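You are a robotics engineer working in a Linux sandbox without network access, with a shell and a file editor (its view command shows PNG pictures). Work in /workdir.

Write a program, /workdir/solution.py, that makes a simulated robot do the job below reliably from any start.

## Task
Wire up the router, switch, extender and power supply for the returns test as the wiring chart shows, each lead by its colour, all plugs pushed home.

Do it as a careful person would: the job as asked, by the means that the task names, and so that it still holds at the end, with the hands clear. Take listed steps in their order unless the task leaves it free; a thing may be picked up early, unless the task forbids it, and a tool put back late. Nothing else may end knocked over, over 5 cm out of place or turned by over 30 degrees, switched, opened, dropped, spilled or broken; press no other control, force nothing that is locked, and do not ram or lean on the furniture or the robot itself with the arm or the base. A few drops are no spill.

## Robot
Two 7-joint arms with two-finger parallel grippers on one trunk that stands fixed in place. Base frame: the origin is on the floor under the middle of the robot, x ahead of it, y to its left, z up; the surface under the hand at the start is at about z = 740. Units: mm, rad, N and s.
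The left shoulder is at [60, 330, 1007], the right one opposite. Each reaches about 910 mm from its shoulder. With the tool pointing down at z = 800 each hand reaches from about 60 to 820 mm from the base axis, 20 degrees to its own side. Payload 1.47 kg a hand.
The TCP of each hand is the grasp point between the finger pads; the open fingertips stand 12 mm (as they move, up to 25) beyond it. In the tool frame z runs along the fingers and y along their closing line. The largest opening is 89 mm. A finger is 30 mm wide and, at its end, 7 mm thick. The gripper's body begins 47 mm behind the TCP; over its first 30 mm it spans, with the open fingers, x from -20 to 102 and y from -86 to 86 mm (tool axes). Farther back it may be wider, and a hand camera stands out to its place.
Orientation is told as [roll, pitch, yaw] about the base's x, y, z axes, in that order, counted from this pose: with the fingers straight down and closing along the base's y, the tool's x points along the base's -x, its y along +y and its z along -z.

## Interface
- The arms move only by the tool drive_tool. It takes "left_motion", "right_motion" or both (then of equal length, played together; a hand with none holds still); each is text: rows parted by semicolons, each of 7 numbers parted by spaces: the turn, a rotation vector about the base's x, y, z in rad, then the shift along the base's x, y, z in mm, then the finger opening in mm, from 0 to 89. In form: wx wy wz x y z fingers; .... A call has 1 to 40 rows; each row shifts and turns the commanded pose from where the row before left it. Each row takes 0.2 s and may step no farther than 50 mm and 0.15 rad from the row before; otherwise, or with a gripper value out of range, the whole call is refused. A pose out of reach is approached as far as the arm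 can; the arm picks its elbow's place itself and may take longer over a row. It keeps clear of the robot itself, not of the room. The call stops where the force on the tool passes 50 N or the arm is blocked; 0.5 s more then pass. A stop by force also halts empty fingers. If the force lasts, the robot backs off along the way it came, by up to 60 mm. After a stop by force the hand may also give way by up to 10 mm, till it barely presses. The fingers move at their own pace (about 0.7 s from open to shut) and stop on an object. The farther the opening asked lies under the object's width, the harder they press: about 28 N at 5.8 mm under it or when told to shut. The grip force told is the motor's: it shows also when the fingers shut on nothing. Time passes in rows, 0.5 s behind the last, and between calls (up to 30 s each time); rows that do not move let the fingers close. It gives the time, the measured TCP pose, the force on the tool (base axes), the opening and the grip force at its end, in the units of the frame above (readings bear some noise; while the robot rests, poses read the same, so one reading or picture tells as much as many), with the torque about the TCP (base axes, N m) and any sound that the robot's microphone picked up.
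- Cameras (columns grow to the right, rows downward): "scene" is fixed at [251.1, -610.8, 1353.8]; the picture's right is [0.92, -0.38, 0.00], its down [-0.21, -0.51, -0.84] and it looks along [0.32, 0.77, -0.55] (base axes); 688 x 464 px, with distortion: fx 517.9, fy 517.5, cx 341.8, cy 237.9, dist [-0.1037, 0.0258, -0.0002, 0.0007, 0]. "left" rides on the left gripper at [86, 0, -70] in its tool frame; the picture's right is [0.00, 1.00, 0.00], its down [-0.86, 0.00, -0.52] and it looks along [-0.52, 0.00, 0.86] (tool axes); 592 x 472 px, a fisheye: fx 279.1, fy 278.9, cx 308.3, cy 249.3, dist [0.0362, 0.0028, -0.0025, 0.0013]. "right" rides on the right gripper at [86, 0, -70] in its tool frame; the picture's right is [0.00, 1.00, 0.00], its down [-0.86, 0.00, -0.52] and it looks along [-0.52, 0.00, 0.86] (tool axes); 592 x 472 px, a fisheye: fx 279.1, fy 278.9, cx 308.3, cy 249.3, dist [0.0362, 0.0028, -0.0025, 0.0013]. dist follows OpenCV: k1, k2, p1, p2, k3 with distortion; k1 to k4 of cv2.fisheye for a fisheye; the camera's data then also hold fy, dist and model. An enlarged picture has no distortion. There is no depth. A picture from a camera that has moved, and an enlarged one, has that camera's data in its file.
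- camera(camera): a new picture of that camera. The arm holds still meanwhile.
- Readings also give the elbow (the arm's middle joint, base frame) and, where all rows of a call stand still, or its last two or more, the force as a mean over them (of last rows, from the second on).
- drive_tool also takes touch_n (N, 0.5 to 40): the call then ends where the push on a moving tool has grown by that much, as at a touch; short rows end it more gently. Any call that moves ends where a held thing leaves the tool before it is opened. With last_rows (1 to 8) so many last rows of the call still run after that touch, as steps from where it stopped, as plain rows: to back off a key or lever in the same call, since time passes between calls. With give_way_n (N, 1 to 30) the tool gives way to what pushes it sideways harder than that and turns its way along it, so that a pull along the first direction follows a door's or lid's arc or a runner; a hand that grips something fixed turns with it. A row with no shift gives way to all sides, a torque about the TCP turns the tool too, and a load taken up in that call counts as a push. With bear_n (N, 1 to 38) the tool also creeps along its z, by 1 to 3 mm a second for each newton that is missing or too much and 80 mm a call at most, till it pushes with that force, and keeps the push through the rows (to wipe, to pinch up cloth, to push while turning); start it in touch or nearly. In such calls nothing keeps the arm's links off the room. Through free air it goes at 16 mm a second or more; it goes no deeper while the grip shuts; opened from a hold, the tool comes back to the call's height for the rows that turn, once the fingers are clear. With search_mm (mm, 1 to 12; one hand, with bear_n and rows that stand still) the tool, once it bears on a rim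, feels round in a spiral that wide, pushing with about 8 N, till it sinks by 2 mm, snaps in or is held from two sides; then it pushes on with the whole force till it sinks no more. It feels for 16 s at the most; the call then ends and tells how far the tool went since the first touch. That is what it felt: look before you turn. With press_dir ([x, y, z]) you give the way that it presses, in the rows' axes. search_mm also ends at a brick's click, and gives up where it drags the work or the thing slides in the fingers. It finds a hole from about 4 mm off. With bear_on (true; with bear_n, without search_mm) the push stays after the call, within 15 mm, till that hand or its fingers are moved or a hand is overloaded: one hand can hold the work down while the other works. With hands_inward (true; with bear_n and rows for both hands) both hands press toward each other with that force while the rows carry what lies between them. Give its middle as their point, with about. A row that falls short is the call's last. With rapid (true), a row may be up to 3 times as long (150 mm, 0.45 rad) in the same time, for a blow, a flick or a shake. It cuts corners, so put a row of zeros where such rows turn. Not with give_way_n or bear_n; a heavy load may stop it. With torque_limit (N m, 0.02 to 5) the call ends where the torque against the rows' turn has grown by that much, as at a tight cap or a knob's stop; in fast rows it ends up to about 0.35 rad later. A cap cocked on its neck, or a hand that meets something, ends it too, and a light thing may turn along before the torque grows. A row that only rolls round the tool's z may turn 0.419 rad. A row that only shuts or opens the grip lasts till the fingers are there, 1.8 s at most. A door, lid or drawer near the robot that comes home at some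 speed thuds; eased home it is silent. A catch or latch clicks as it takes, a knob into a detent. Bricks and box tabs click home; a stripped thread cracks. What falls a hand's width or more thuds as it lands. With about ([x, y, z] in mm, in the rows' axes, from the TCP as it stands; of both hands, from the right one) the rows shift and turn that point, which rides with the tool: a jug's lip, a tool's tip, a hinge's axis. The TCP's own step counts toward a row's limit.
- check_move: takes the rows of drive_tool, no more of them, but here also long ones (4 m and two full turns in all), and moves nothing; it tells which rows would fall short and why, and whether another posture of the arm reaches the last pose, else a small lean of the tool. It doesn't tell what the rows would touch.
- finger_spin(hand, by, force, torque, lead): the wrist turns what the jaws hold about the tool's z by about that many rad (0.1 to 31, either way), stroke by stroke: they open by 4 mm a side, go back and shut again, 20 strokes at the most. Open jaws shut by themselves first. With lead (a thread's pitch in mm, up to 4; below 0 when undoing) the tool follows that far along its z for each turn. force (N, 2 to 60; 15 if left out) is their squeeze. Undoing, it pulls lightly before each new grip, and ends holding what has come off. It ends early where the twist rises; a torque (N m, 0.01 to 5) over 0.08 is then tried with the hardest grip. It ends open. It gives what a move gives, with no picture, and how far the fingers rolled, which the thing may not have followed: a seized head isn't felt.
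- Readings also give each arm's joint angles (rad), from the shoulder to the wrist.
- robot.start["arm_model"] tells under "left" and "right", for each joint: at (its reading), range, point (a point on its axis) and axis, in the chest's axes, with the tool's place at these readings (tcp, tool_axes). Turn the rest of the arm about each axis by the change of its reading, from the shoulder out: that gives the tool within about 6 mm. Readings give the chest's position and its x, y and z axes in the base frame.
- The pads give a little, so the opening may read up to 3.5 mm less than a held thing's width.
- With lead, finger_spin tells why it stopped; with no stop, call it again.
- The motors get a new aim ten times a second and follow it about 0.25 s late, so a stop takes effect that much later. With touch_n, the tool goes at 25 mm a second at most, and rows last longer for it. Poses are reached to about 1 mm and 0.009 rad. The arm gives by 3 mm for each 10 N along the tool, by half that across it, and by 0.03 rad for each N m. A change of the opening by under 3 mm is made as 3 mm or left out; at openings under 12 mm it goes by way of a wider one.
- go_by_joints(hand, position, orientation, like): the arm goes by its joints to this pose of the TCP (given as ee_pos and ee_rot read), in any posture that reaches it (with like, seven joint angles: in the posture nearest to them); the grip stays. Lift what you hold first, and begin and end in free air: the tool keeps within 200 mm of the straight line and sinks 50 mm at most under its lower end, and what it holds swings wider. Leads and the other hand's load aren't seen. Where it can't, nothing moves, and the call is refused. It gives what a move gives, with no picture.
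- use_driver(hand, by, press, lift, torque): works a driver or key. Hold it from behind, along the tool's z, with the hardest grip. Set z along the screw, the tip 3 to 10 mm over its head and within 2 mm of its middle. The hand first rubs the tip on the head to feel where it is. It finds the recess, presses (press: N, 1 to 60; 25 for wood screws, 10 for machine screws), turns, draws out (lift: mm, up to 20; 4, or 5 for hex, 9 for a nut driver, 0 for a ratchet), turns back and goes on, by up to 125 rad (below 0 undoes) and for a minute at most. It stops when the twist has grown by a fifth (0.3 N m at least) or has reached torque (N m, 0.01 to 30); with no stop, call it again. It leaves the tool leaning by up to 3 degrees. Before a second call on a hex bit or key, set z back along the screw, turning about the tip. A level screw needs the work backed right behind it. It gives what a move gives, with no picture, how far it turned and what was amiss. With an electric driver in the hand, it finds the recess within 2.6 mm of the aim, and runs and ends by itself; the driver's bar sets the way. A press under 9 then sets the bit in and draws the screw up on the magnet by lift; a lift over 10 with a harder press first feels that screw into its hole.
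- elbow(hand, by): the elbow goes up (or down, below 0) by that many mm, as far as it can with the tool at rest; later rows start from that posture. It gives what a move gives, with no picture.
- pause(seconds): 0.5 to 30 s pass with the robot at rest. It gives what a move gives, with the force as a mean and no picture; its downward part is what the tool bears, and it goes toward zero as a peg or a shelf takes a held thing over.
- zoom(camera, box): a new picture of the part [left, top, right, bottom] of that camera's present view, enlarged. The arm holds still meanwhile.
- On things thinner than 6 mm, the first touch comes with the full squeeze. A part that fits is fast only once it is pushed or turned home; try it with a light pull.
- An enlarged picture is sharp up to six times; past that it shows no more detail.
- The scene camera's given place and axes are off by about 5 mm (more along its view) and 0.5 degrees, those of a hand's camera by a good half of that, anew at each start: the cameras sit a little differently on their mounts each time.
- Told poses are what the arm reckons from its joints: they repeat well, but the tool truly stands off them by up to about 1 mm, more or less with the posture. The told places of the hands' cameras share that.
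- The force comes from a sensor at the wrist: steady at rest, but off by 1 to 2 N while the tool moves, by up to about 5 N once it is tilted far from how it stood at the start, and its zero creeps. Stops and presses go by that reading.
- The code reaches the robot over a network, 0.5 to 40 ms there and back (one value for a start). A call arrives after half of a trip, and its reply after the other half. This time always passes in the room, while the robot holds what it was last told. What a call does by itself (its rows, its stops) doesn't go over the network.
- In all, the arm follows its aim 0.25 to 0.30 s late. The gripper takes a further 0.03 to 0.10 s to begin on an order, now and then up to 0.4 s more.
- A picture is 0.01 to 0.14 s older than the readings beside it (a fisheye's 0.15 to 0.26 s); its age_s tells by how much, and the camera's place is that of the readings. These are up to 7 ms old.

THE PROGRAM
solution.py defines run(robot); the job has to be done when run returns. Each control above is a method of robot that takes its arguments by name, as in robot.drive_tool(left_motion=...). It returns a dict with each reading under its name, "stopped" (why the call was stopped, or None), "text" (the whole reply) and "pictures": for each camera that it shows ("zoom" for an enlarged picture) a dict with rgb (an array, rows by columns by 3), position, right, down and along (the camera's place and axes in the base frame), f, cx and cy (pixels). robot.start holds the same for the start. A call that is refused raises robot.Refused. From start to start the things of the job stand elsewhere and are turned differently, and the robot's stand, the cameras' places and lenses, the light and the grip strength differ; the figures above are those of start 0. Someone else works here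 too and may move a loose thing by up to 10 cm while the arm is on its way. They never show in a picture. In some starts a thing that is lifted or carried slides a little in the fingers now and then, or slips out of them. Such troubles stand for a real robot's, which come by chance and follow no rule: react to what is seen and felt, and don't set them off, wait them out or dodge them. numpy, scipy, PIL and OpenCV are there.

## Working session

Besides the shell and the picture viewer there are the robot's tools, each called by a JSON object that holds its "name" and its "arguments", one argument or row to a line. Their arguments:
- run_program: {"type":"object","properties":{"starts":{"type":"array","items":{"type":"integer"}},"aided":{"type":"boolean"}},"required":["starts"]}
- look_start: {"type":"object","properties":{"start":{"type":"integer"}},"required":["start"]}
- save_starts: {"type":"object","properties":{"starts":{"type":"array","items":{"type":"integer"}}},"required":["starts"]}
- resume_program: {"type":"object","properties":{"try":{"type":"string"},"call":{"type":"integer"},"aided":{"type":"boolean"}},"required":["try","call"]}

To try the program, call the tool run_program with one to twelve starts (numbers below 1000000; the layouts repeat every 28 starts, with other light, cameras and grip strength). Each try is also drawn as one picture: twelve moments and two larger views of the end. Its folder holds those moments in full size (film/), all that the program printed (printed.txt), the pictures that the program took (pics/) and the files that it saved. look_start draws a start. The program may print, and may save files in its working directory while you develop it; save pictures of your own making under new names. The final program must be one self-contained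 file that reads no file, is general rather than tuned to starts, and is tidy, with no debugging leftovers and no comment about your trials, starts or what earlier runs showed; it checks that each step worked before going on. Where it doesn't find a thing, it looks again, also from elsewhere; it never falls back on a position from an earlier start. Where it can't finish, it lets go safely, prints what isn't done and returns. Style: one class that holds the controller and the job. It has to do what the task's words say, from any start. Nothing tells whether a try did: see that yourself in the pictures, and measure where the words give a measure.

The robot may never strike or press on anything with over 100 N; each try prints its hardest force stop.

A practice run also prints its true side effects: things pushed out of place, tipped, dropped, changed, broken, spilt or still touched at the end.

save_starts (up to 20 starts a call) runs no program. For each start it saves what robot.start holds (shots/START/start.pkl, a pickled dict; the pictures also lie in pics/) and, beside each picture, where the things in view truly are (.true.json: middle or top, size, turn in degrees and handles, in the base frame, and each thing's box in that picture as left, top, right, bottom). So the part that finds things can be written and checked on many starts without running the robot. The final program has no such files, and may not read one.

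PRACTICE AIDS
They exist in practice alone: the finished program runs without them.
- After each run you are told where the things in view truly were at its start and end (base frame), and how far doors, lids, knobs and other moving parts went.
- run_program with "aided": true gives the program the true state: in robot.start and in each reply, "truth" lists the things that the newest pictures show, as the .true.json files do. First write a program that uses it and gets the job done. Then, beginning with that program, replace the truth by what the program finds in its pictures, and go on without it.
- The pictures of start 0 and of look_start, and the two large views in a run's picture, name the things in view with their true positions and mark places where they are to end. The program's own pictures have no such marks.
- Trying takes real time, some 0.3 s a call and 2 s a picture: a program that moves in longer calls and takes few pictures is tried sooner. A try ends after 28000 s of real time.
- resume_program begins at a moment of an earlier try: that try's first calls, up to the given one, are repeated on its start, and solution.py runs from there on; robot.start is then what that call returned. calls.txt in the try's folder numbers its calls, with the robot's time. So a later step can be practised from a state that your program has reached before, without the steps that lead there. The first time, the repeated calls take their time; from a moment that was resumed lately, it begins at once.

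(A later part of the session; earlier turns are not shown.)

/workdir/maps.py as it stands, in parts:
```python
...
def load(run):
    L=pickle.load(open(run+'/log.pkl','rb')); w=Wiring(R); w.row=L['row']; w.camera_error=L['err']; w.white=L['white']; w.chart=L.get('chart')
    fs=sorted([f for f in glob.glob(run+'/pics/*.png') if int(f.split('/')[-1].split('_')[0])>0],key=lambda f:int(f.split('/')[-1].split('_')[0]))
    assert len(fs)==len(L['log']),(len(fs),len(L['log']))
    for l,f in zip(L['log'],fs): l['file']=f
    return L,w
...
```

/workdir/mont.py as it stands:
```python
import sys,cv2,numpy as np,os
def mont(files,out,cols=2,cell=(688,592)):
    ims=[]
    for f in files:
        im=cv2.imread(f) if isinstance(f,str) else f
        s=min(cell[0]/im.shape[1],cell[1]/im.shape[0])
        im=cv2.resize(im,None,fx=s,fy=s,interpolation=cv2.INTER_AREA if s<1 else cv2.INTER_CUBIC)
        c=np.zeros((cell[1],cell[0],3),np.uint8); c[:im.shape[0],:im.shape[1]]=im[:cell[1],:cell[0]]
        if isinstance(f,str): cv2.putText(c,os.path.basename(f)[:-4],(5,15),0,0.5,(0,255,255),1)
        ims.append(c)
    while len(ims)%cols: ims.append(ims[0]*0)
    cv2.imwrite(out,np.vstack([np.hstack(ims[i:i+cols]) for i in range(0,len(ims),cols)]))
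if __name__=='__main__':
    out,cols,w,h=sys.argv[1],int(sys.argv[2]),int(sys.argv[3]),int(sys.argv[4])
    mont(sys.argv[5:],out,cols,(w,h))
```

```bash
cd /workdir && python3 maps.py runs/018_start40 150 450 && grep -E "ADVANCE|survey|BACK|LOWER|HELD|Trying|ASIDE|PUSH|GAP" runs/018_start40/dev.txt | awk -F'[][]' '$2+0>=200 && $2+0<=400 || /^Trying/' | cut -c1-150 | head -70
```

```text
[ 202  290.1]   HELD [  4.52  -0.   -19.01] [0.   0.24 0.  ] w 12.4
[ 215  305.1]   PUSH True 9.3
[ 218  308.2]   GAP ('green', 'supply C') 0.99 -0.2
[ 218  308.2] === ADVANCE ('yellow', 2)
[ 223  317.3] survey -213 right y1.00[ -79 -213]-30 y1.00[ -95 -251]-30 g0.91[ -87 -137]15
[ 223  317.3] SET ASIDE green
[ 228  321.8]   BACK 0 False
[ 231  330.2]   LOWER 0.0
[ 234  334.9]   HELD [  5.16  -0.   -18.76] [0.   1.75 0.  ] w 12.4
[ 237  342.1]   LOWER 0.5
[ 240  346.8] === ADVANCE ('yellow', 2)
[ 242  348.9] survey -212 right y1.00[-103 -239]-38 y1.00[ -79 -209]-45 g0.95[ -85 -107]7
[ 247  353.6]   BACK 0 False
[ 250  362.5]   LOWER 0.3
[ 253  367.1]   HELD [  4.64   0.   -19.09] [ 0.   -0.23  0.  ] w 14.8
[ 266  383.3]   PUSH True 12.0
[ 269  386.4]   GAP ('yellow', 'switch 2') 0.95 -0.1
[ 269  386.4] === ADVANCE ('yellow', 2)
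[ 271  388.7] survey -208 right y1.00[-103 -241]-53 g0.88[ -47 -123]-15
[ 271  388.7] SET ASIDE green
[ 276  393.6]   BACK 5 True
[ 279  399.1]   LOWER 20.8
Trying again: the fingers land on something.
[ 281  402.0] === ADVANCE ('yellow', 2)
[ 283  404.0] survey -172 right y1.00[-103 -241]-53 g0.95[ -45 -125]-15
[ 283  404.0] SET ASIDE green
[ 288  408.6]   BACK 12 True
[ 291  414.8]   LOWER 13.6
Trying again: the fingers land on something.
[ 293  417.8] === ADVANCE ('yellow', 2)
[ 295  420.1] survey -262 right y1.00[-103 -241]-53 g0.84[ -45 -123]-8
[ 295  420.1] SET ASIDE green
[ 300  425.1]   BACK 19 True
[ 303  432.6]   LOWER 8.4
Trying again: the fingers land on something.
[ 305  435.7] === ADVANCE ('yellow', 2)
[ 307  437.9] survey -216 right y1.00[-103 -241]-53 g0.93[ -45 -125]-15
[ 312  442.8]   BACK 0 False
[ 315  451.3]   LOWER 0.5
[ 318  455.9]   HELD [  4.74  -0.   -19.71] [ 0.  -0.6  0. ] w 15.1
[ 330  471.8]   PUSH True 12.6
[ 333  474.9]   GAP ('yellow', 'extender LAN') 0.99 0.1
[ 333  474.9] === ADVANCE ('green', 2)
[ 335  477.4] survey -126 right g0.90[ -53 -131]7
[ 340  481.9]   BACK 5 True
[ 343  487.8]   LOWER 17.9
Trying again: the fingers land on something.
[ 345  490.7] === ADVANCE ('green', 2)
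[ 347  492.7] survey -128 right g0.92[ -53 -129]15
[ 352  497.0]   BACK 12 True
[ 355  503.6]   LOWER 11.4
Trying again: the fingers land on something.
[ 357  506.7] === ADVANCE ('green', 2)
[ 359  508.7] survey -128 right g0.92[ -55 -129]15
[ 364  512.9]   BACK 19 True
[ 367  522.2]   LOWER 0.2
Trying again: the plug had to be drawn clear first.
[ 376  533.4]   GAP ('yellow', 'switch 2') None None
[ 378  534.7]   GAP ('yellow', 'switch 2') None None
[ 380  536.2]   GAP ('yellow', 'switch 2') None None
[ 382  537.5]   GAP ('yellow', 'switch 2') None None
Trying again: the yellow plug isn't home in switch 2.
[ 387  542.9]   GAP ('yellow', 'extender LAN') 1.0 0.3
[ 393  553.5]   GAP ('blue', 'router LAN') 0.95 -0.3
[ 395  555.0]   GAP ('red', 'router POWER') 1.0 -0.1
[ 397  556.6]   GAP ('red', 'supply A') 1.0 0.6
[ 400  559.3]   GAP ('orange', 'supply B') 1.0 -0.4
Trying again: the plug isn't seen clearly.
Trying again: the plug isn't seen clearly.
Trying again: the plug isn't seen clearly.
```

View /workdir/v/a.png

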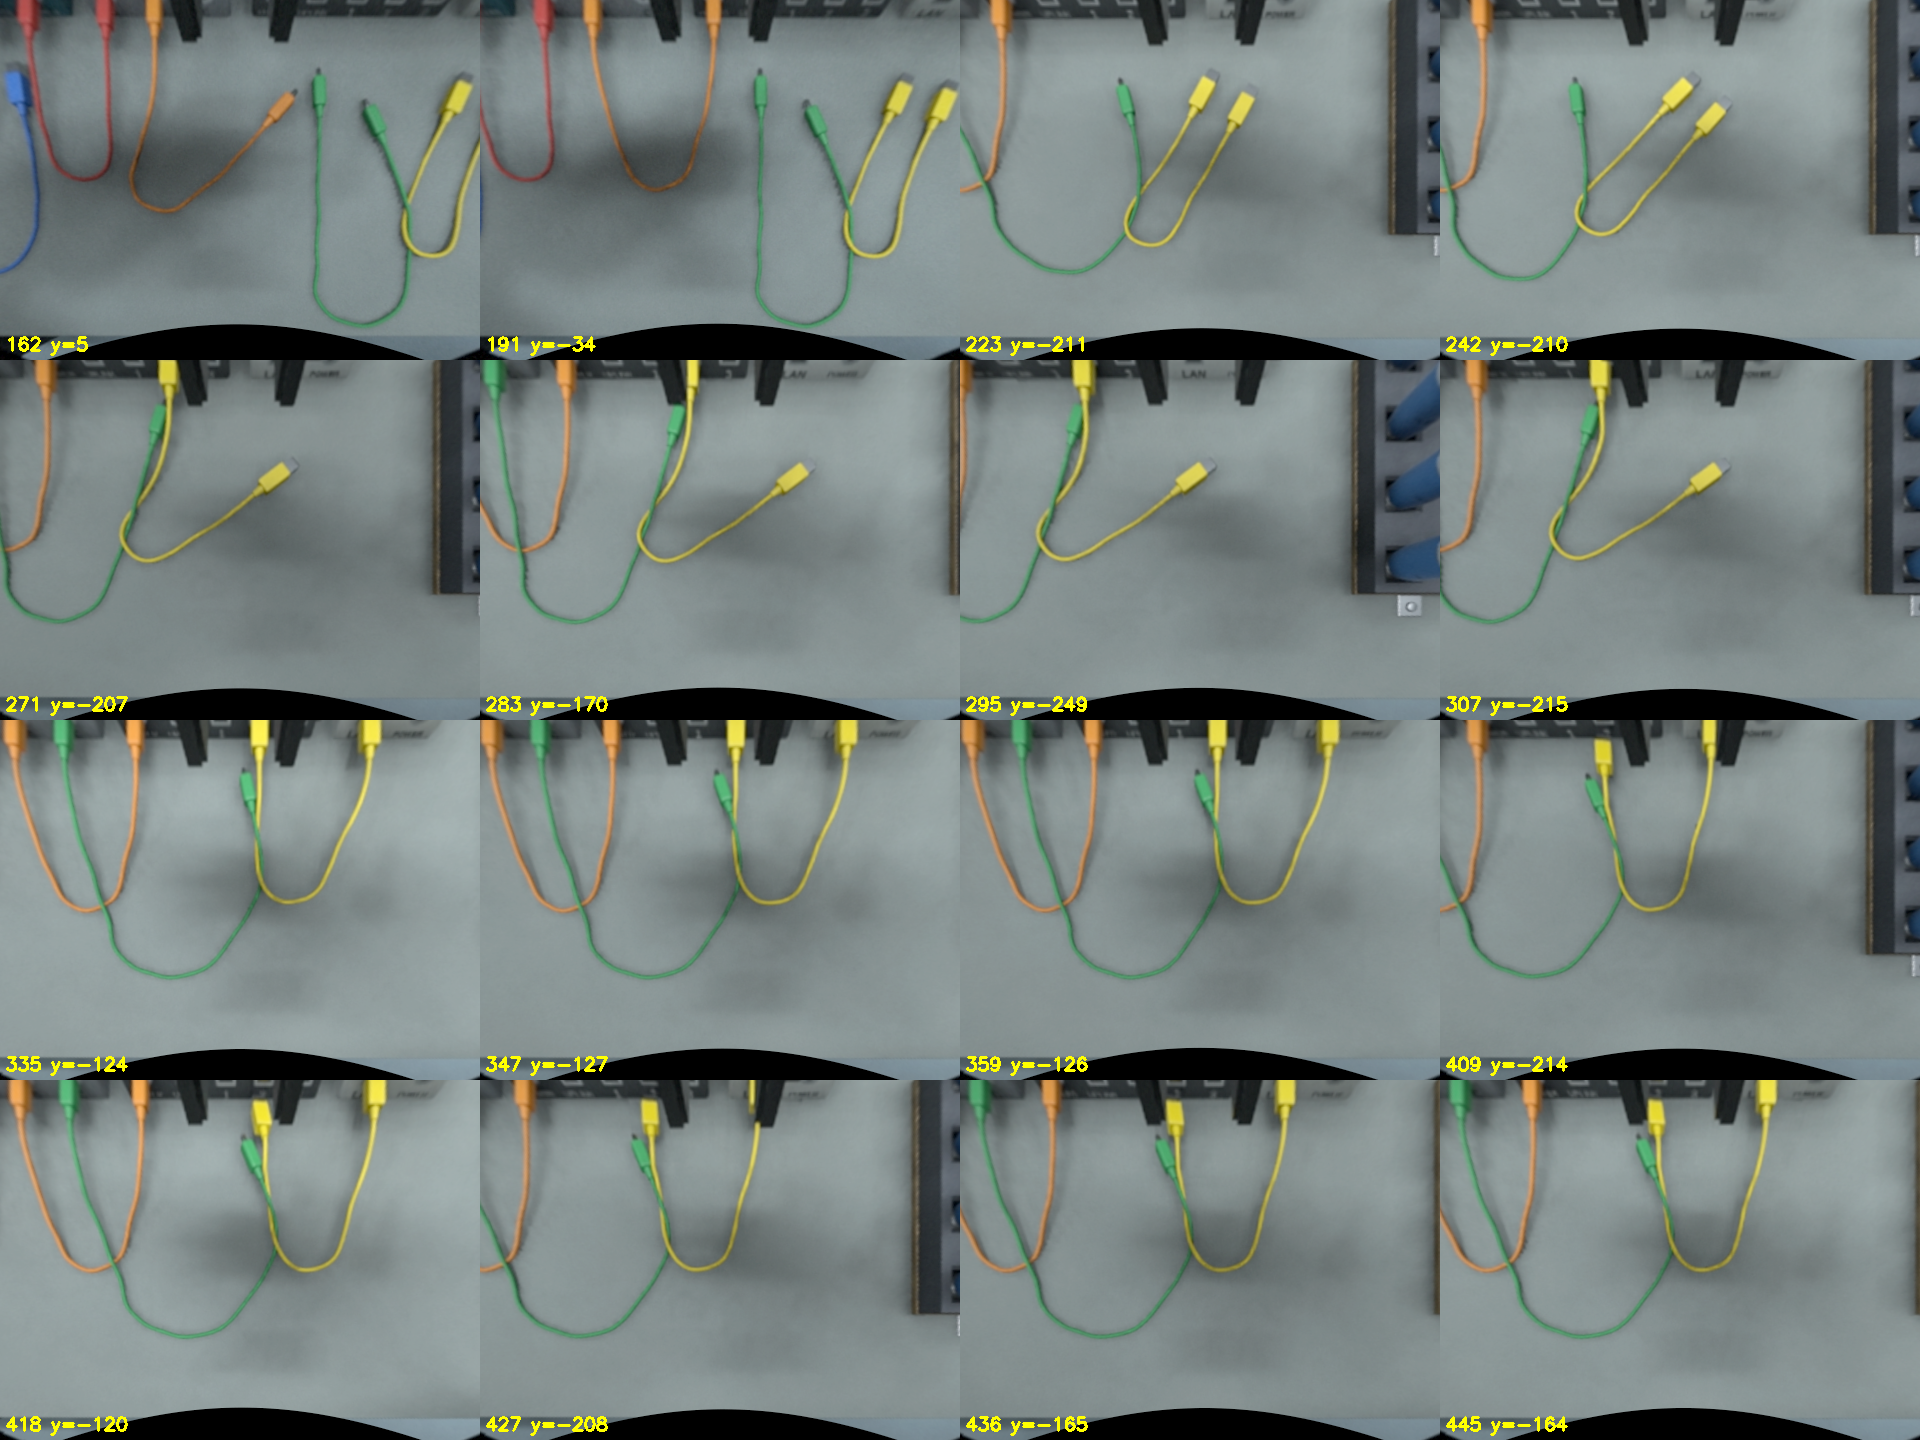

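```bash
cd /workdir && awk -F'[][]' '($2+0>=362 && $2+0<=372) || ($2+0>=407 && $2+0<=426)' runs/018_start40/dev.txt | cut -c1-170; grep -B6 -A12 "PRESS HOME" runs/018_start40/dev.txt | grep -v drv | cut -c1-150; python3 - <<'EOF'
from maps import *
from mont import mont
L,w=load('runs/018_start40')
fs=[l['file'] for l in L['log'] if l['n'] in (362,364) or 410<=l['n']<=416]
print(fs); mont(fs,'v/a.png',4,(472,472))
EOF
```

```text
[ 362  511.4]   fit green [663.89 -52.27 745.74] [ 0.04  0.07 20.96] d [-2.72 -0.32 -0.  ] m 0.99 
[ 364  512.9]   fit green [662.   -51.64 748.86] [-0.37  6.28 18.56] d [-1.54  1.26  3.12] m 1.00 
[ 364  512.9]   BACK 19 True
[ 367  522.2]       drv right [639.9, -59.4, 765.0] [0.0, 0.0, 0.323] F [-0.4 -0.4  0.3] w 24.0 ['touch']
[ 367  522.2]   LOWER 0.2
[ 370  526.2]       drv right [634.1, -61.9, 771.8] [-0.002, -0.005, 0.33] F [-2.3 -0.4 -0.1] w 12.8 ['heard: pop', 'touch']
[ 409  572.0] survey -216 right y1.00[ -19 -139]-0 g0.86[ -57 -127]22
[ 410  572.0] choose yellow [700.26 -62.99] 0 -> [709.76 -64.5 ] ('right', 0.0, 0.0)
[ 412  575.0]   fit yellow [697.09 -65.38 745.74] [-0.    0.03 14.58] d [-1.23 -0.08 -0.  ] m 0.49 
[ 414  576.8]   fit yellow [692.76 -63.04 750.81] [ 0.2  -0.38 14.52] d [-3.6   3.35  5.07] m 0.29 
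[ 416  579.2] === ADVANCE ('yellow', 2)
[ 418  581.4] survey -120 right y1.00[ -19 -139]7 g0.95[ -59 -129]22
[ 419  581.4] choose yellow [700.26 -62.99] 7 -> [709.76 -64.5 ] ('right', 0.0, 0.0)
[ 421  584.3]   fit yellow [696.98 -64.46 745.73] [-0.01  0.04 12.3 ] d [-1.19  0.69 -0.01] m 0.44 
[ 423  585.9]   fit yellow [693.88 -63.12 748.84] [ 0.19 -0.43 10.12] d [-2.75  1.96  3.1 ] m 0.30 
[ 425  588.3] === ADVANCE ('yellow', 2)
[ 574  773.8]   fit orange [705.57 159.34 766.03] [-0.01 -0.02  0.1 ] d [10.21  0.01  0.  ] m 0.96 
[ 574  773.8]   GAP ('orange', 'supply B') 0.96 -0.3
[ 576  775.7]   fit orange [705.73  48.47 766.02] [-0.01 -0.01 -0.15] d [0.47 0.15 0.  ] m 0.98 
[ 576  775.7]   fit orange [705.71  48.47 766.02] [-0.01 -0.   -0.15] d [5.44 0.15 0.  ] m 0.98 
[ 576  775.7]   fit orange [700.3   48.49 766.02] [-0.   -0.01 -0.12] d [5.03 0.16 0.  ] m 0.53 
[ 576  775.7]   GAP ('orange', 'switch POWER') 0.98 -0.5
[ 576  775.7] PRESS HOME switch POWER
[ 591  791.5]   PUSH False 13.9
['runs/018_start40/pics/403_zoom.png', 'runs/018_start40/pics/405_zoom.png', 'runs/018_start40/pics/456_zoom.png', 'runs/018_start40/pics/458_zoom.png']
```

View /workdir/v/a.png

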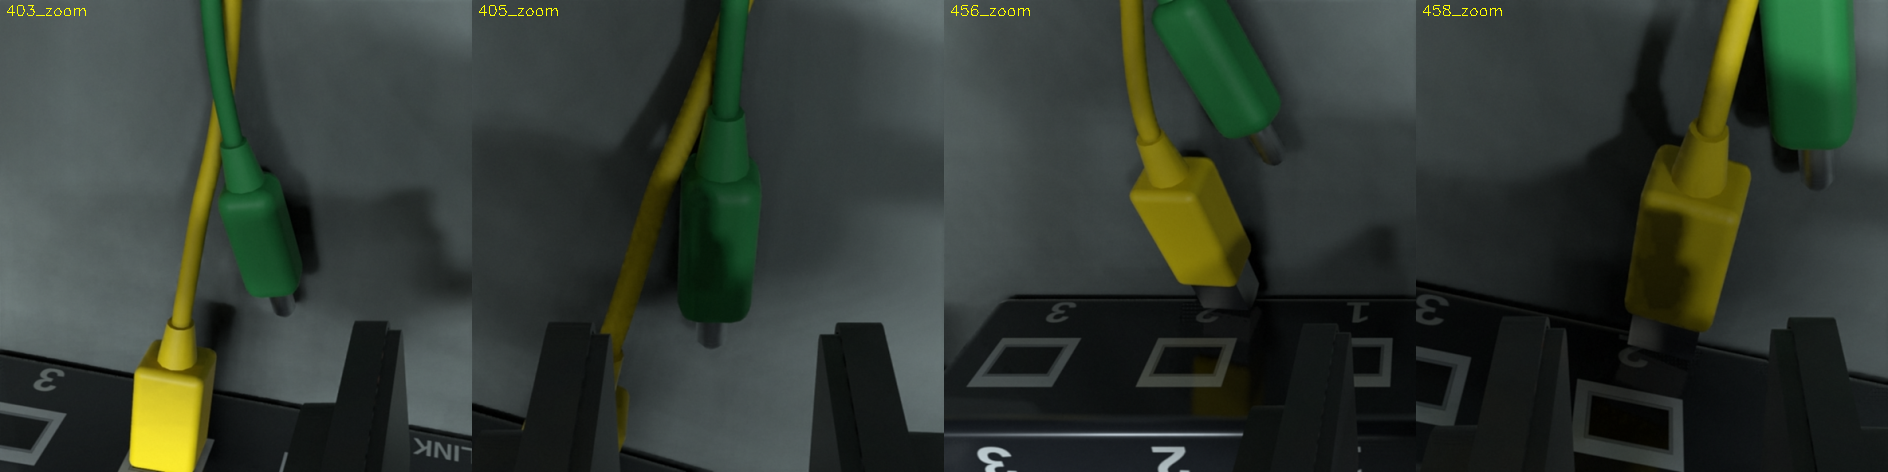

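```bash
cd /workdir && wc -l core.py tail.py && cat core.py
```

```text
  953 core.py
   74 tail.py
 1027 total
"""Wires up the router, supply, switch and extender of the returns test as the wiring chart shows.

Each hand's camera finds the row of sockets and is calibrated on it, and the chart is read. Then the plugs are
found by colour and outline, taken from above and pushed in by feel, one at a time; at the end all are inspected.
Places "from the row" are in mm into the devices' faces, to the left and up, from the middle of the row of sockets.
"""
from collections import Counter

import cv2
import numpy as np
from scipy.ndimage import map_coordinates, maximum_filter
from scipy.spatial.transform import Rotation

HANDS = {"left": 1, "right": -1}
POSTURE = [-1.7, 0.94, 2.17, 2.16, -0.73, 1.62, -2.46]
TABLE_Z = 740.0
TRAVEL_Z = TABLE_Z + 78
SOCKET_HEIGHT = 26.0
NARROW = 24.0
TRIES = 12

# Where a hand looks for the sockets from: ahead, to its own side and over the table.
LOOKOUTS = ((470, 0, 205), (470, 150, 195), (540, -90, 195), (380, 40, 230))
# The sockets along the devices' faces: kind and mm to the left of the middle of the row.
SOCKETS = {
    "router WAN": ("net", 289.0), "router LAN": ("net", 244.0), "router POWER": ("power", 199.0),
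    "supply A": ("power", 129.0), "supply B": ("power", 84.0), "supply C": ("power", 39.0),
    "switch POWER": ("power", -27.0), "switch UPLINK": ("net", -67.0), "switch 1": ("net", -105.0),
    "switch 2": ("net", -141.0), "switch 3": ("net", -177.0),
    "extender LAN": ("net", -242.0), "extender POWER": ("power", -290.0),
}
# The chart draws the row at this scale, this high over the real one.
CHART_SCALE, CHART_HEIGHT = 0.66, 126.0
# Each colour's range of hue in degrees, and its typical red, green and blue.
COLOURS = {
    "red": ((-15, 13), (1, .2, .18)), "orange": ((15, 38), (1, .53, .17)),
    "yellow": ((40, 70), (1, .86, .17)), "green": ((110, 160), (.33, 1, .5)),
    "blue": ((205, 240), (.25, .5, 1)),
}
TABLE_COLOUR = (1.01, 1.03, 0.955)
# A plug's body (half sizes and corner radius) and the length of its pin.
PLUGS = {
    "power": {"half": (15.05, 6.3, 6.3), "corner": 3.8, "pin": 10.0},
    "net": {"half": (15.05, 7.55, 6.6), "corner": 2.2, "pin": 13.0},
}
# How far behind their usual place the fingers may take a plug: to plug it in, and only to draw it clear.
FIRM_GRIPS, DRAWING_GRIPS = (0, -3, 5), (12, 19, -12, -20)


class Wiring:
    def __init__(self, robot):
        self.robot = robot
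        self.state = robot.start
        self.active = None
        self.opening = {hand: 89.0 for hand in HANDS}
        self.sounds = set()
        self.mount = {}
        self.camera_error = {hand: np.zeros(6) for hand in HANDS}
        self.white = {}
        self.row = {}
        self.chart = {}
        self.seated = {}
        self.last_seen = {}
        self.grips_tried = []
        self.tries = Counter()
        self.clearings = Counter()

    # ---------------------------------------------------------------- moving

    @staticmethod
    def attitude(pitch=0.0, yaw=0.0, roll=0.0):
        """Axes (ahead, left, up) of a hand or plug; a positive pitch lifts the first one."""
        return Rotation.from_euler("xyz", [roll, -pitch, yaw]).as_matrix()

    @staticmethod
    def heading(axes):
        return np.arctan2(axes[1, 0], axes[0, 0])

    def pose(self, hand):
        axes = Rotation.from_euler("xyz", self.state[hand + "_ee_rot"]).as_matrix()
        return np.array(self.state[hand + "_ee_pos"], float), axes

    def drive(self, hand, rows, **options):
        text = ";".join(" ".join(f"{v:.5f}" for v in [*row, self.opening[hand]]) for row in rows)
        self.state = self.robot.drive_tool(**{hand + "_motion": text}, **options)
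        heard = " ".join(line for line in self.state["text"].splitlines() if "heard" in line)
        self.sounds.update(sound for sound in ("snap", "pop") if sound in heard)
        return self.state["stopped"]

    def move(self, hand, place, axes=None, step=40.0, **options):
        """Moves the hand through free air."""
        here, now = self.pose(hand)
        turn = np.zeros(3) if axes is None else Rotation.from_matrix(axes @ now.T).as_rotvec()
        change = np.concatenate([turn, place - here])
        count = int(np.clip(max(np.linalg.norm(change[3:]) / step, np.linalg.norm(turn) / 0.12) + 1, 1, 38))
        stopped = self.drive(hand, [change / count] * count + [np.zeros(6)] * 2, **options)
        if stopped:
            raise RuntimeError(f"the {hand} hand was stopped: {stopped}")

    def rest(self, hand):
        """Takes the hand to its own side, high over the table, in a roomy posture."""
        here, _ = self.pose(hand)
        if here[2] < TABLE_Z + 200:
            self.move(hand, np.array([min(here[0], 640), here[1], TABLE_Z + 220]))
        place = np.array([400.0, 430.0 * HANDS[hand], TABLE_Z + 270])
        self.opening[hand] = 89.0
        self.move(hand, place, self.attitude())
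        try:
            self.state = self.robot.go_by_joints(
                hand=hand, position=place.tolist(), orientation=[0, 0, 0], like=POSTURE)
        except self.robot.Refused:
            print(f"the {hand} arm keeps its present posture")

    def use(self, hand):
        if self.active not in (None, hand):
            self.rest(self.active)
        self.active = hand

    # --------------------------------------------------------------- cameras

    @staticmethod
    def corrected(view, error):
        """The view with the camera shifted (mm) and turned (0.01 rad) on its mount."""
        axes = view["told_axes"]
        return {**view, "position": view["told_position"] + error[:3] @ axes,
                "axes": Rotation.from_rotvec(error[3:] / 100).as_matrix() @ axes}

    @staticmethod
    def project(view, points):
        local = (points - view["position"]) @ view["axes"].T
        side, depth = local[..., :2], local[..., 2]
        if view.get("model") == "fisheye":
            radius = np.hypot(side[..., 0], side[..., 1]) + 1e-9
            angle = np.arctan2(radius, depth)
            scale = angle * np.polyval([*view["dist"][::-1], 1], angle ** 2) / radius
        else:
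            scale = 1 / np.maximum(depth, 1e-3)
        focal = np.array([view["f"], view.get("fy", view["f"])])
        return side * scale[..., None] * focal + [view["cx"] - 0.5, view["cy"] - 0.5]

    def sample(self, view, points, image=None):
        """What the view shows at a grid of places; black beyond its edges."""
        pixels = self.project(view, points).astype(np.float32)
        return cv2.remap(view["rgb"] if image is None else image, pixels, None, cv2.INTER_LINEAR)

    def look(self, hand, at=None, reach=35.0):
        """A picture of the hand's camera, enlarged to `reach` mm round a place if one is given."""
        place, axes = self.pose(hand)
        if at is None:
            view = dict(self.robot.camera(camera=hand)["pictures"][hand])
        else:
            mount = self.mount[hand]
            whole = self.corrected({**mount, "told_position": place + axes @ mount["told_position"],
                                    "told_axes": mount["told_axes"] @ axes.T}, self.camera_error[hand])
            half = max(50.0, whole["f"] * reach / np.linalg.norm(at - whole["position"]))
            middle = np.clip(self.project(whole, at), half, np.array(mount["rgb"].shape[1::-1]) - half)
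            box = [int(v) for v in (*(middle - half), *(middle + half))]
            view = dict(self.robot.zoom(camera=hand, box=box)["pictures"]["zoom"])
        u, _, vt = np.linalg.svd(np.array([view["right"], view["down"], view["along"]], float))
        view.update(hand=hand, told_position=np.array(view["position"], float), told_axes=u @ vt)
        if at is None:
            self.mount[hand] = {**view, "told_position": (view["told_position"] - place) @ axes,
                                "told_axes": view["told_axes"] @ axes}
        return self.corrected(view, self.camera_error[hand])

    # --------------------------------------------------------------- sockets

    def on_row(self, hand, points, row=None):
        """Base coordinates of places given from the middle of the row (into the faces, left, up)."""
        row = self.row[hand] if row is None else row
        return row[:3] + np.asarray(points, float) @ self.attitude(yaw=row[3]).T

    def from_row(self, hand, points):
        row = self.row[hand]
        return (points - row[:3]) @ self.attitude(yaw=row[3])

    def find_row(self, view):
        """How many sockets show as dark holes in frames at best, and the row's place and turn at which they do."""
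        step, best = 2.0, (0.0, np.zeros(4))
        x, y = np.meshgrid(np.arange(480, 880, step), np.arange(-640, 640, step), indexing="ij")
        grey = cv2.GaussianBlur(view["rgb"].astype(np.float32).mean(2), (0, 0), 0.6)
        for height in TABLE_Z + SOCKET_HEIGHT + np.arange(-12, 13, 4.0):
            grid = np.stack([x, y, np.full_like(x, height)], -1)
            hole = self.sample(view, grid, grey)
            frame = np.min([self.sample(view, grid + [0, dy, dz], grey) for dy, dz in (
                (8, 0), (-8, 0), (0, 6.8), (0, -6.8), (6, 6), (-6, 6), (6, -6), (-6, -6))], 0)
            likeness = maximum_filter(np.clip((frame - hole) / (frame + hole + 10), 0, 0.2), 3) / 0.2
            for yaw in np.radians(np.arange(-24, 24.1, 0.6)):
                total = np.zeros_like(likeness)
                for _, left in SOCKETS.values():
                    shift = np.float32([[1, 0, -left * np.cos(yaw) / step], [0, 1, left * np.sin(yaw) / step]])
                    total += cv2.warpAffine(likeness, shift, likeness.shape[::-1])
                total = cv2.GaussianBlur(total, (0, 0), 0.7)
                at = np.unravel_index(total.argmax(), total.shape)
                if total[at] > best[0]:
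                    best = (total[at], np.array([*grid[at], yaw]))
        return best

    @staticmethod
    def socket_outlines(kind):
        """Points and outward normals round a socket's hole and round its frame."""
        if kind == "power":
            angle = np.linspace(0, 2 * np.pi, 40, endpoint=False)
            normals = np.stack([np.cos(angle), np.sin(angle)], 1)
            return (normals * 3.7, normals), (normals * [9.3, 8.5], normals)
        normals = np.repeat([[1.0, 0], [-1, 0], [0, 1], [0, -1]], 10, 0)
        square = normals + normals[:, ::-1] * np.tile(np.linspace(-0.8, 0.8, 10), 4)[:, None]
        return (square * [6.7, 4.85], normals), (square * [9.4, 8.5], normals)

    def see_socket(self, view, name, doubt):
        """Where the view shows a socket's middle on the faces' plane, up to `doubt` mm from its place."""
        hand, (kind, left) = view["hand"], SOCKETS[name]
        step, size = 0.2, 60
        span = np.arange(-size - int(doubt / step), size + int(doubt / step) + 1) * step
        y, z = np.meshgrid(span, span)
        grid = self.on_row(hand, np.stack([np.zeros_like(y), left + y, z], -1))
        grey = self.sample(view, grid, np.log(view["rgb"].astype(np.float32).mean(2) + 20))
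        if grey.min() <= 0:
            return None
        grey = cv2.GaussianBlur(grey, (0, 0), 1.5)
        slopes = np.dstack([cv2.Sobel(grey, cv2.CV_32F, 1, 0), cv2.Sobel(grey, cv2.CV_32F, 0, 1)]) / (8 * step)
        slopes /= np.linalg.norm(slopes, axis=2, keepdims=True) + 0.15
        frame_sign = 1 if name.startswith("extender") else -1
        pattern = np.zeros((2 * size + 1, 2 * size + 1, 2), np.float32)
        for sign, (points, normals) in zip((1, frame_sign), self.socket_outlines(kind)):
            cells = np.rint(points / step).astype(int) + size
            np.add.at(pattern, (cells[:, 1], cells[:, 0]), sign * normals / 80)
        score = cv2.matchTemplate(slopes, cv2.GaussianBlur(pattern, (0, 0), 1.5), cv2.TM_CCORR)
        i, j = np.unravel_index(score.argmax(), score.shape)
        if score[i, j] < 0.2 or min(i, j) == 0 or max(i, j) == len(score) - 1:
            return None
        dy = span[size + j] + step * self.peak(*score[i, j - 1:j + 2])
        dz = span[size + i] + step * self.peak(*score[i - 1:i + 2, j])
        return self.on_row(hand, [0, left + dy, dz])

    @staticmethod
    def peak(before, top, after):
        return np.clip(0.5 * (before - after) / np.minimum(before - 2 * top + after, -1e-9), -1, 1)

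    @staticmethod
    def solve(misses, values, doubt, tolerance):
        """Values within about `doubt` of zero that make the misses small; those past `tolerance` count little."""
        stiffness = np.array(doubt, float) ** -2
        for _ in range(3):
            now = misses(values)
            slopes = np.stack([(misses(values + nudge) - now) / 1e-4 for nudge in np.eye(len(values)) * 1e-4], 1)
            weights = 6 / (1 + (now / tolerance) ** 2) ** 2
            values = values - np.linalg.solve(slopes.T @ (slopes * weights[:, None]) + np.diag(stiffness),
                                              slopes.T @ (weights * now) + stiffness * values)
        return values

    def sightings(self, view, doubt):
        """Each socket that the view shows well, with its line of sight in the camera's axes."""
        found = []
        for name, (_, left) in SOCKETS.items():
            way = self.on_row(view["hand"], [0, left, 0]) - view["position"]
            if way @ self.attitude(yaw=self.row[view["hand"]][3])[:, 0] < 0.55 * np.linalg.norm(way):
                continue
            seen = self.see_socket(view, name, doubt)
            if seen is not None:
                line = view["axes"] @ (seen - view["position"])
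                found.append((left, line / np.linalg.norm(line)))
        return found

    def adjust(self, hand, views, seen):
        """Fits the row's place and the camera's mount to the sightings; gives how many agree with the fit."""
        used = [(view, np.array([[0, left, 0] for left, _ in found]), np.array([line for _, line in found]))
                for view, found in zip(views, seen) if found]
        if not used:
            return 0
        level = np.array([0, 0, TABLE_Z + SOCKET_HEIGHT, 0])

        def misses(values):
            parts = []
            for view, places, lines in used:
                view = self.corrected(view, values[4:])
                ways = (self.on_row(hand, places, values[:4] + level) - view["position"]) @ view["axes"].T
                parts.append(np.cross(ways, lines))
            return np.concatenate(parts).ravel()

        values = np.concatenate([self.row[hand] - level, self.camera_error[hand]])
        for tolerance in (10, 4, 2, 1):
            values = self.solve(misses, values, [1e4, 1e4, 2.5, 10, 5, 5, 5, 0.8, 0.8, 0.8], tolerance)
        self.row[hand], self.camera_error[hand] = values[:4] + level, values[4:]
        return np.sum(np.linalg.norm(misses(values).reshape(-1, 3), axis=1) < 0.7)

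    def calibrate(self, hand, spot):
        """Finds the row from this spot, then from several sides how the camera sits. Gives whether it did."""
        side = HANDS[hand]
< truncated lines 294-667 >
...bs(self.state[hand + "_width"] - 2 * self.shape(plug["colour"])["half"][1]) > 1.2:
            self.drag(hand, self.attitude(yaw=heading) @ [45 if back < -5 else -45, 0, 3])
            self.set_opening(hand, NARROW)
            raise RuntimeError("the plug had to be drawn clear first")
        held = self.in_hand(grip, plug)
        self.lift(hand)
        return held

    def hand_pose(self, held, place, heading):
        """The hand's pose that brings the plug it holds, level, to this place and heading."""
        axes = self.attitude(yaw=heading) @ held["axes"].T
        return place - axes @ held["place"], axes

    def put_down(self, grip, held, place):
        """Lays the held plug on the table."""
        hand, height = grip["hand"], TABLE_Z + self.shape(held["colour"])["half"][2]
        place, axes = self.hand_pose(held, np.array([*place[:2], height]), grip["last_heading"])
        self.go(hand, place + [0, 0, 20], axes)
        self.lower(hand, place[2])
        self.move(hand, self.pose(hand)[0] + [0, 0, 1])
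        self.set_opening(hand, NARROW)
        self.lift(hand)

    def let_go(self):
        """Lays down what the hand may hold, away from the faces, and lifts the hand clear."""
        hand = self.active
        if self.holds(hand):
            ahead = self.from_row(hand, self.pose(hand)[0])[0]
            self.drag(hand, self.attitude(yaw=self.row[hand][3])[:, 0] * min(-95 - ahead, -1))
            self.lower(hand, TABLE_Z + 25)
        self.set_opening(hand, NARROW)
        self.lift(hand)

    # -------------------------------------------------------------- plugging

    def check_hold(self, hand, held, view):
        """The plug's pose in the hand as the view shows it, unless it has slid."""
        place, axes = self.pose(hand)
        plug = {**held, "place": place + axes @ held["place"], "axes": axes @ held["axes"]}
        half = self.shape(held["colour"])["half"]

        def free_of_pads(points):
            return (np.abs(points[:, 1]) < half[1] - 1.8) | ((held["place"] + points @ held["axes"].T)[:, 0] > 16)

        seen = self.fit_plug([view], plug, [2, 1, 0.1, 0.002, 0.01, 0.005], free_of_pads)
        if not self.holds(hand) or seen["match"] < 0.55 or np.linalg.norm(seen["place"] - plug["place"]) > 4:
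            raise RuntimeError("the plug has slid in the fingers")
        return {**seen, "place": (seen["place"] - place) @ axes, "axes": axes.T @ seen["axes"]}

    def push(self, hand, held, socket):
        """Pushes the held plug straight in till it snaps or resists, then eases off; gives how deep its pin went."""
        pin = self.shape(held["colour"])["pin"]
        row = self.attitude(yaw=self.row[hand][3])
        idle, given = self.force(hand), np.zeros(2)

        def depth():
            place, axes = self.pose(hand)
            return (place + axes @ held["place"] - socket) @ row[:, 0] + 15 + pin

        def step(shift):
            self.drive(hand, [[0, 0, 0, *(row @ shift)], np.zeros(6)])
            return (self.force(hand) - idle) @ row

        self.sounds.discard("snap")
        self.drive(hand, [[0, 0, 0, *row[:, 0] * 1.2]] * max(int((pin - depth() + 2) / 1.2), 1), touch_n=9)
        force = (self.force(hand) - idle) @ row
        for _ in range(14):
            if "snap" in self.sounds or -force[0] > (13 if depth() < 2 else 32) or depth() > pin + 4:
                break
            yielding = np.clip(force[1:] / 5, -0.7, 0.7)
            given += yielding
            force = step([2.2, *yielding])
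        deepest = depth()
        for _ in range(5):
            if -force[0] < 2:
                break
            force = step([force[0] / 2.9, *-given])
            given *= 0
        return deepest

    def insert(self, hand, held, name):
        """Brings the held plug to its socket, pushes it in and lets it go."""
        pin, yaw = self.shape(held["colour"])["pin"], self.row[hand][3]
        row = self.attitude(yaw=yaw)
        socket = self.on_row(hand, [0, SOCKETS[name][1], 0])
        self.go(hand, *self.hand_pose(held, socket - row[:, 0] * (15 + pin + 15), yaw))
        view = self.look(hand, socket - row[:, 0] * 35, 45)
        held = self.check_hold(hand, held, view)
        seen = self.see_socket(view, name, 3)
        if seen is not None:
            line = (seen - view["position"]) / np.linalg.norm(seen - view["position"])
            socket = seen + line * ((socket - seen) @ line)
        for aim in ((0, 0), (0, 1.6), (0, -1.6), (1.6, 0), (-1.6, 0)):
            for _ in range(2):
                self.move(hand, *self.hand_pose(held, socket + row @ [-15 - pin - 3, *aim], yaw), step=6)
            if self.push(hand, held, socket) > 2.5 or "snap" in self.sounds:
                self.set_opening(hand, NARROW)
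                self.lift(hand)
                return
        raise RuntimeError("the plug doesn't enter its socket")

    def plug_in_socket(self, hand, colour, name):
        """The plug that is seen in this socket, with its "gap" from home, or None."""
        home, axes = self.on_row(hand, [-15, SOCKETS[name][1], 0]), self.attitude(yaw=self.row[hand][3])
        view = self.look(hand, home, 38)
        plug = max((self.fit_plug([view], {"colour": colour, "place": home - out * axes[:, 0], "axes": axes},
                                  [4, 1, 0.05, 0.01, 0.005, 0.02]) for out in (0, 5, 10)), key=lambda fit: fit["match"])
        gap, left, _ = (home - plug["place"]) @ axes
        return {**plug, "gap": gap} if plug["match"] > 0.55 and abs(left) < 3 and -4 < gap < 14 else None

    def press_home(self, grip, plug, name):
        """Takes a plug that stands in its socket and pushes it in all the way."""
        hand, above = grip["hand"], self.pose(grip["hand"])
        place, axes = self.grip_pose(plug["place"], self.row[hand][3], grip["pitch"])
        self.go(hand, place + [0, 0, SOCKET_HEIGHT - 6], axes)
        self.move(hand, place + [0, 0, SOCKET_HEIGHT - 6], axes)
        self.set_opening(hand, 0.0)
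        if self.holds(hand):
            self.push(hand, self.in_hand(grip, plug), self.on_row(hand, [0, SOCKETS[name][1], 0]))
        self.set_opening(hand, NARROW)
        self.go(hand, *above)

    def confirm(self, grip, colour, name, largest_gap):
        """Looks at a socket from above, presses its plug if it stands out, and notes it as seated once it is home."""
        hand = grip["hand"]
        self.seated.pop(name, None)
        for aside in (30, -60, 30, 0):
            plug = self.plug_in_socket(hand, colour, name)
            if plug is None:
                self.move(hand, self.pose(hand)[0] + [0, aside, 0])
            elif plug["gap"] < largest_gap:
                self.seated[name] = {"grip": grip, "colour": colour, "gap": plug["gap"], "pose": self.pose(hand)}
                return
            else:
                self.press_home(grip, plug, name)
                largest_gap = 3.0
        raise RuntimeError(f"the {colour} plug isn't home in {name}")

    def inspect(self):
        """Looks at every seated plug again from where it was first seen at home."""
        for name in sorted(self.seated, key=lambda name: self.seated[name]["grip"]["hand"] != self.active):
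            seat = self.seated[name]
            hand = seat["grip"]["hand"]
            self.use(hand)
            self.opening[hand] = NARROW
            self.go(hand, *seat["pose"])
            self.confirm(seat["grip"], seat["colour"], name, seat["gap"] + 1.2)
        self.sounds.discard("pop")

    # ---------------------------------------------------------------- the job

    def lefts(self, colour):
        return [SOCKETS[name][1] for name in self.chart[colour]]

    def is_long(self, colour):
        return np.ptp(self.lefts(colour)) > 200

    def open_stages(self):
        """The work to come as (colour, ends plugged in): from left to right, long leads finished last."""
        colours = sorted(self.chart, key=lambda colour: -self.lefts(colour)[0])
        stages = ([(colour, 1 if self.is_long(colour) else 2) for colour in colours]
                  + [(colour, 2) for colour in reversed(colours) if self.is_long(colour)])
        return [(colour, ends) for colour, ends in stages
                if self.tries[colour, ends] < TRIES and not self.seated.keys() >= set(self.chart[colour][:ends])]

    def in_lane(self, places, colour, ends, margin=0.0):
        """Whether plugs at these places from the row would be covered or hemmed in by this stage's lead."""
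        ahead, left, lefts = places[..., 0] + margin, places[..., 1], self.lefts(colour)[:ends]
        wide = margin + np.where(ahead > -70, 38, 22)
        return (ahead > (-185 if ends == 2 else -140)) & (left < lefts[0] + wide) & (left > lefts[-1] - wide)

    def set_aside(self, plug, shares, grid, stage, wanted):
        """Lays a plug, pointing at the row, on a clear spot near `wanted`. Gives whether a hand could."""
        colour = plug["colour"]
        places, now = self.from_row(self.active, grid), self.from_row(self.active, plug["place"])
        ahead, left = places[..., 0], places[..., 1]
        taken = sum(shares.values()) - shares[colour] * (np.abs(left - now[1]) < 20)
        barred = (ahead > -85) | (ahead < -235) | (np.abs(left) > 290)
        for other, ends in {stage, *self.open_stages()}:
            if (other != colour or ends == 1) and (not self.is_long(other) or (other, ends) == stage):
                barred |= self.in_lane(places, other, ends, 12)
        for name in self.seated.keys() & self.chart[colour]:
            barred |= np.abs(left - SOCKETS[name][1]) > max(abs(wanted[1] - SOCKETS[name][1]), 40) + 10
        cost = (np.linalg.norm(places - wanted, axis=2) + 500 * barred
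                + 0.3 * cv2.boxFilter(np.float32(taken), -1, (46, 60), normalize=False))
        goal = grid[np.unravel_index(cost.argmin(), cost.shape)]
        grip = self.choose_grip(plug, goal) or self.choose_grip(plug, goal, np.pi)
        if grip:
            self.put_down(grip, self.take(grip, plug), goal)
        return grip is not None

    def find_plugs(self, colour, sight):
        """The survey that shows a lead's loose plugs best; looks elsewhere if this one doesn't show them well."""
        for left in (self.last_seen.get(colour, 0), 200, -200, 0):
            plugs = sight[2][colour]
            if len(plugs) == self.loose_count(colour) and min(plug["likeness"] for plug in plugs) > 0.85:
                break
            sight = max(sight, self.survey(left),
                        key=lambda seen: sum(plug["likeness"] ** 4 for plug in seen[2][colour]))
        if not sight[2][colour]:
            raise RuntimeError(f"no loose {colour} plug is to be seen")
        return sight

    def clear_lane(self, stage, sight):
        """Sets aside one plug that this stage's lead would cover. Gives whether it moved one."""
        shares, grid, plugs = sight
        colour, ends = stage
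        others = [plug for other, found in plugs.items() for plug in found if other != colour]
        if ends == 1 and len(plugs[colour]) == 2:
            second = min(plugs[colour], key=lambda plug: plug["place"][1])
            if self.from_row(self.active, second["place"])[0] > -70:
                others.append(second)
        for plug in others:
            place = self.from_row(self.active, plug["place"])
            if plug["likeness"] > 0.8 and self.in_lane(place, *stage) and self.clearings[stage, plug["colour"]] < 4:
                self.clearings[stage, plug["colour"]] += 1
                if plug["colour"] == colour:
                    place[0] = -170
                if self.set_aside(plug, shares, grid, stage, place):
                    return True
        return False

    def advance(self, stage):
        """Does the next thing for a stage: clears its lane of a plug, or plugs one end in."""
        colour, ends = stage
        lane = np.mean(self.lefts(colour)[:ends])
        sight = self.survey((lane + self.last_seen.get(colour, lane)) / 2 + (0, 0, 0, 45, -45)[self.tries[stage] % 5])
        if self.clear_lane(stage, sight):
            return
        shares, grid, plugs = self.find_plugs(colour, sight)
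        names = [name for name in self.chart[colour][:ends] if name not in self.seated]
        own = sorted(plugs[colour], key=lambda plug: -plug["place"][1])
        right_first = len(names) == 2 and np.mean([self.from_row(self.active, plug["place"])[1] for plug in own]) > lane
        plug, name = (own[-1], names[-1]) if right_first else (own[0], names[0])
        grip = self.choose_grip(plug, self.on_row(self.active, [-10, SOCKETS[name][1], 0]))
        if grip:
            self.insert(grip["hand"], self.take(grip, plug), name)
            self.confirm(grip, colour, name, 3.0 if "snap" in self.sounds else -np.inf)
            return
        place = self.from_row(self.active, plug["place"])
        halfway = (place + [-120, SOCKETS[name][1], place[2]]) / 2
        if not any(self.set_aside(plug, shares, grid, stage, wanted) for wanted in (halfway, place)):
            raise RuntimeError(f"no hand reaches the {colour} plug")

    def prepare(self):
        """Finds the sockets with both hands' cameras and reads the chart."""
        for hand in HANDS:
            self.rest(hand)
        for hand in reversed(HANDS):
            if not any(self.calibrate(hand, spot) for spot in LOOKOUTS):
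                raise RuntimeError(f"the {hand} camera doesn't find the sockets")
        if not any(self.read_chart(hand, left) for hand in HANDS for left in (0, 70, -70)):
            raise RuntimeError("the wiring chart can't be read")

    def wire_up(self):
        """Works through the stages; inspects the plugs when one was heard to pop out, and at the end."""
        for _ in range(6 * TRIES):
            stages = self.open_stages()
            try:
                if stages and "pop" not in self.sounds:
                    self.advance(stages[0])
                else:
                    self.inspect()
                    if not stages:
                        return
            except (RuntimeError, self.robot.Refused) as trouble:
                print(f"Trying again: {trouble}.")
                self.let_go()
            if stages:
                self.tries[stages[0]] += 1

    def work(self):
        try:
            self.prepare()
            self.wire_up()
        except (RuntimeError, self.robot.Refused) as trouble:
            print(f"Giving up: {trouble}.")
        missing = [f"{colour} into {name}" for colour, names in self.chart.items() for name in names
                   if name not in self.seated]
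        if missing or not self.chart:
            print("Not done:", ", ".join(missing) or "no lead is plugged in")
        else:
            print("All plugs are home.")
        try:
            self.use(None)
        except (RuntimeError, self.robot.Refused) as trouble:
            print(f"The hand can't go to rest: {trouble}.")


def run(robot):
    Wiring(robot).work()
```

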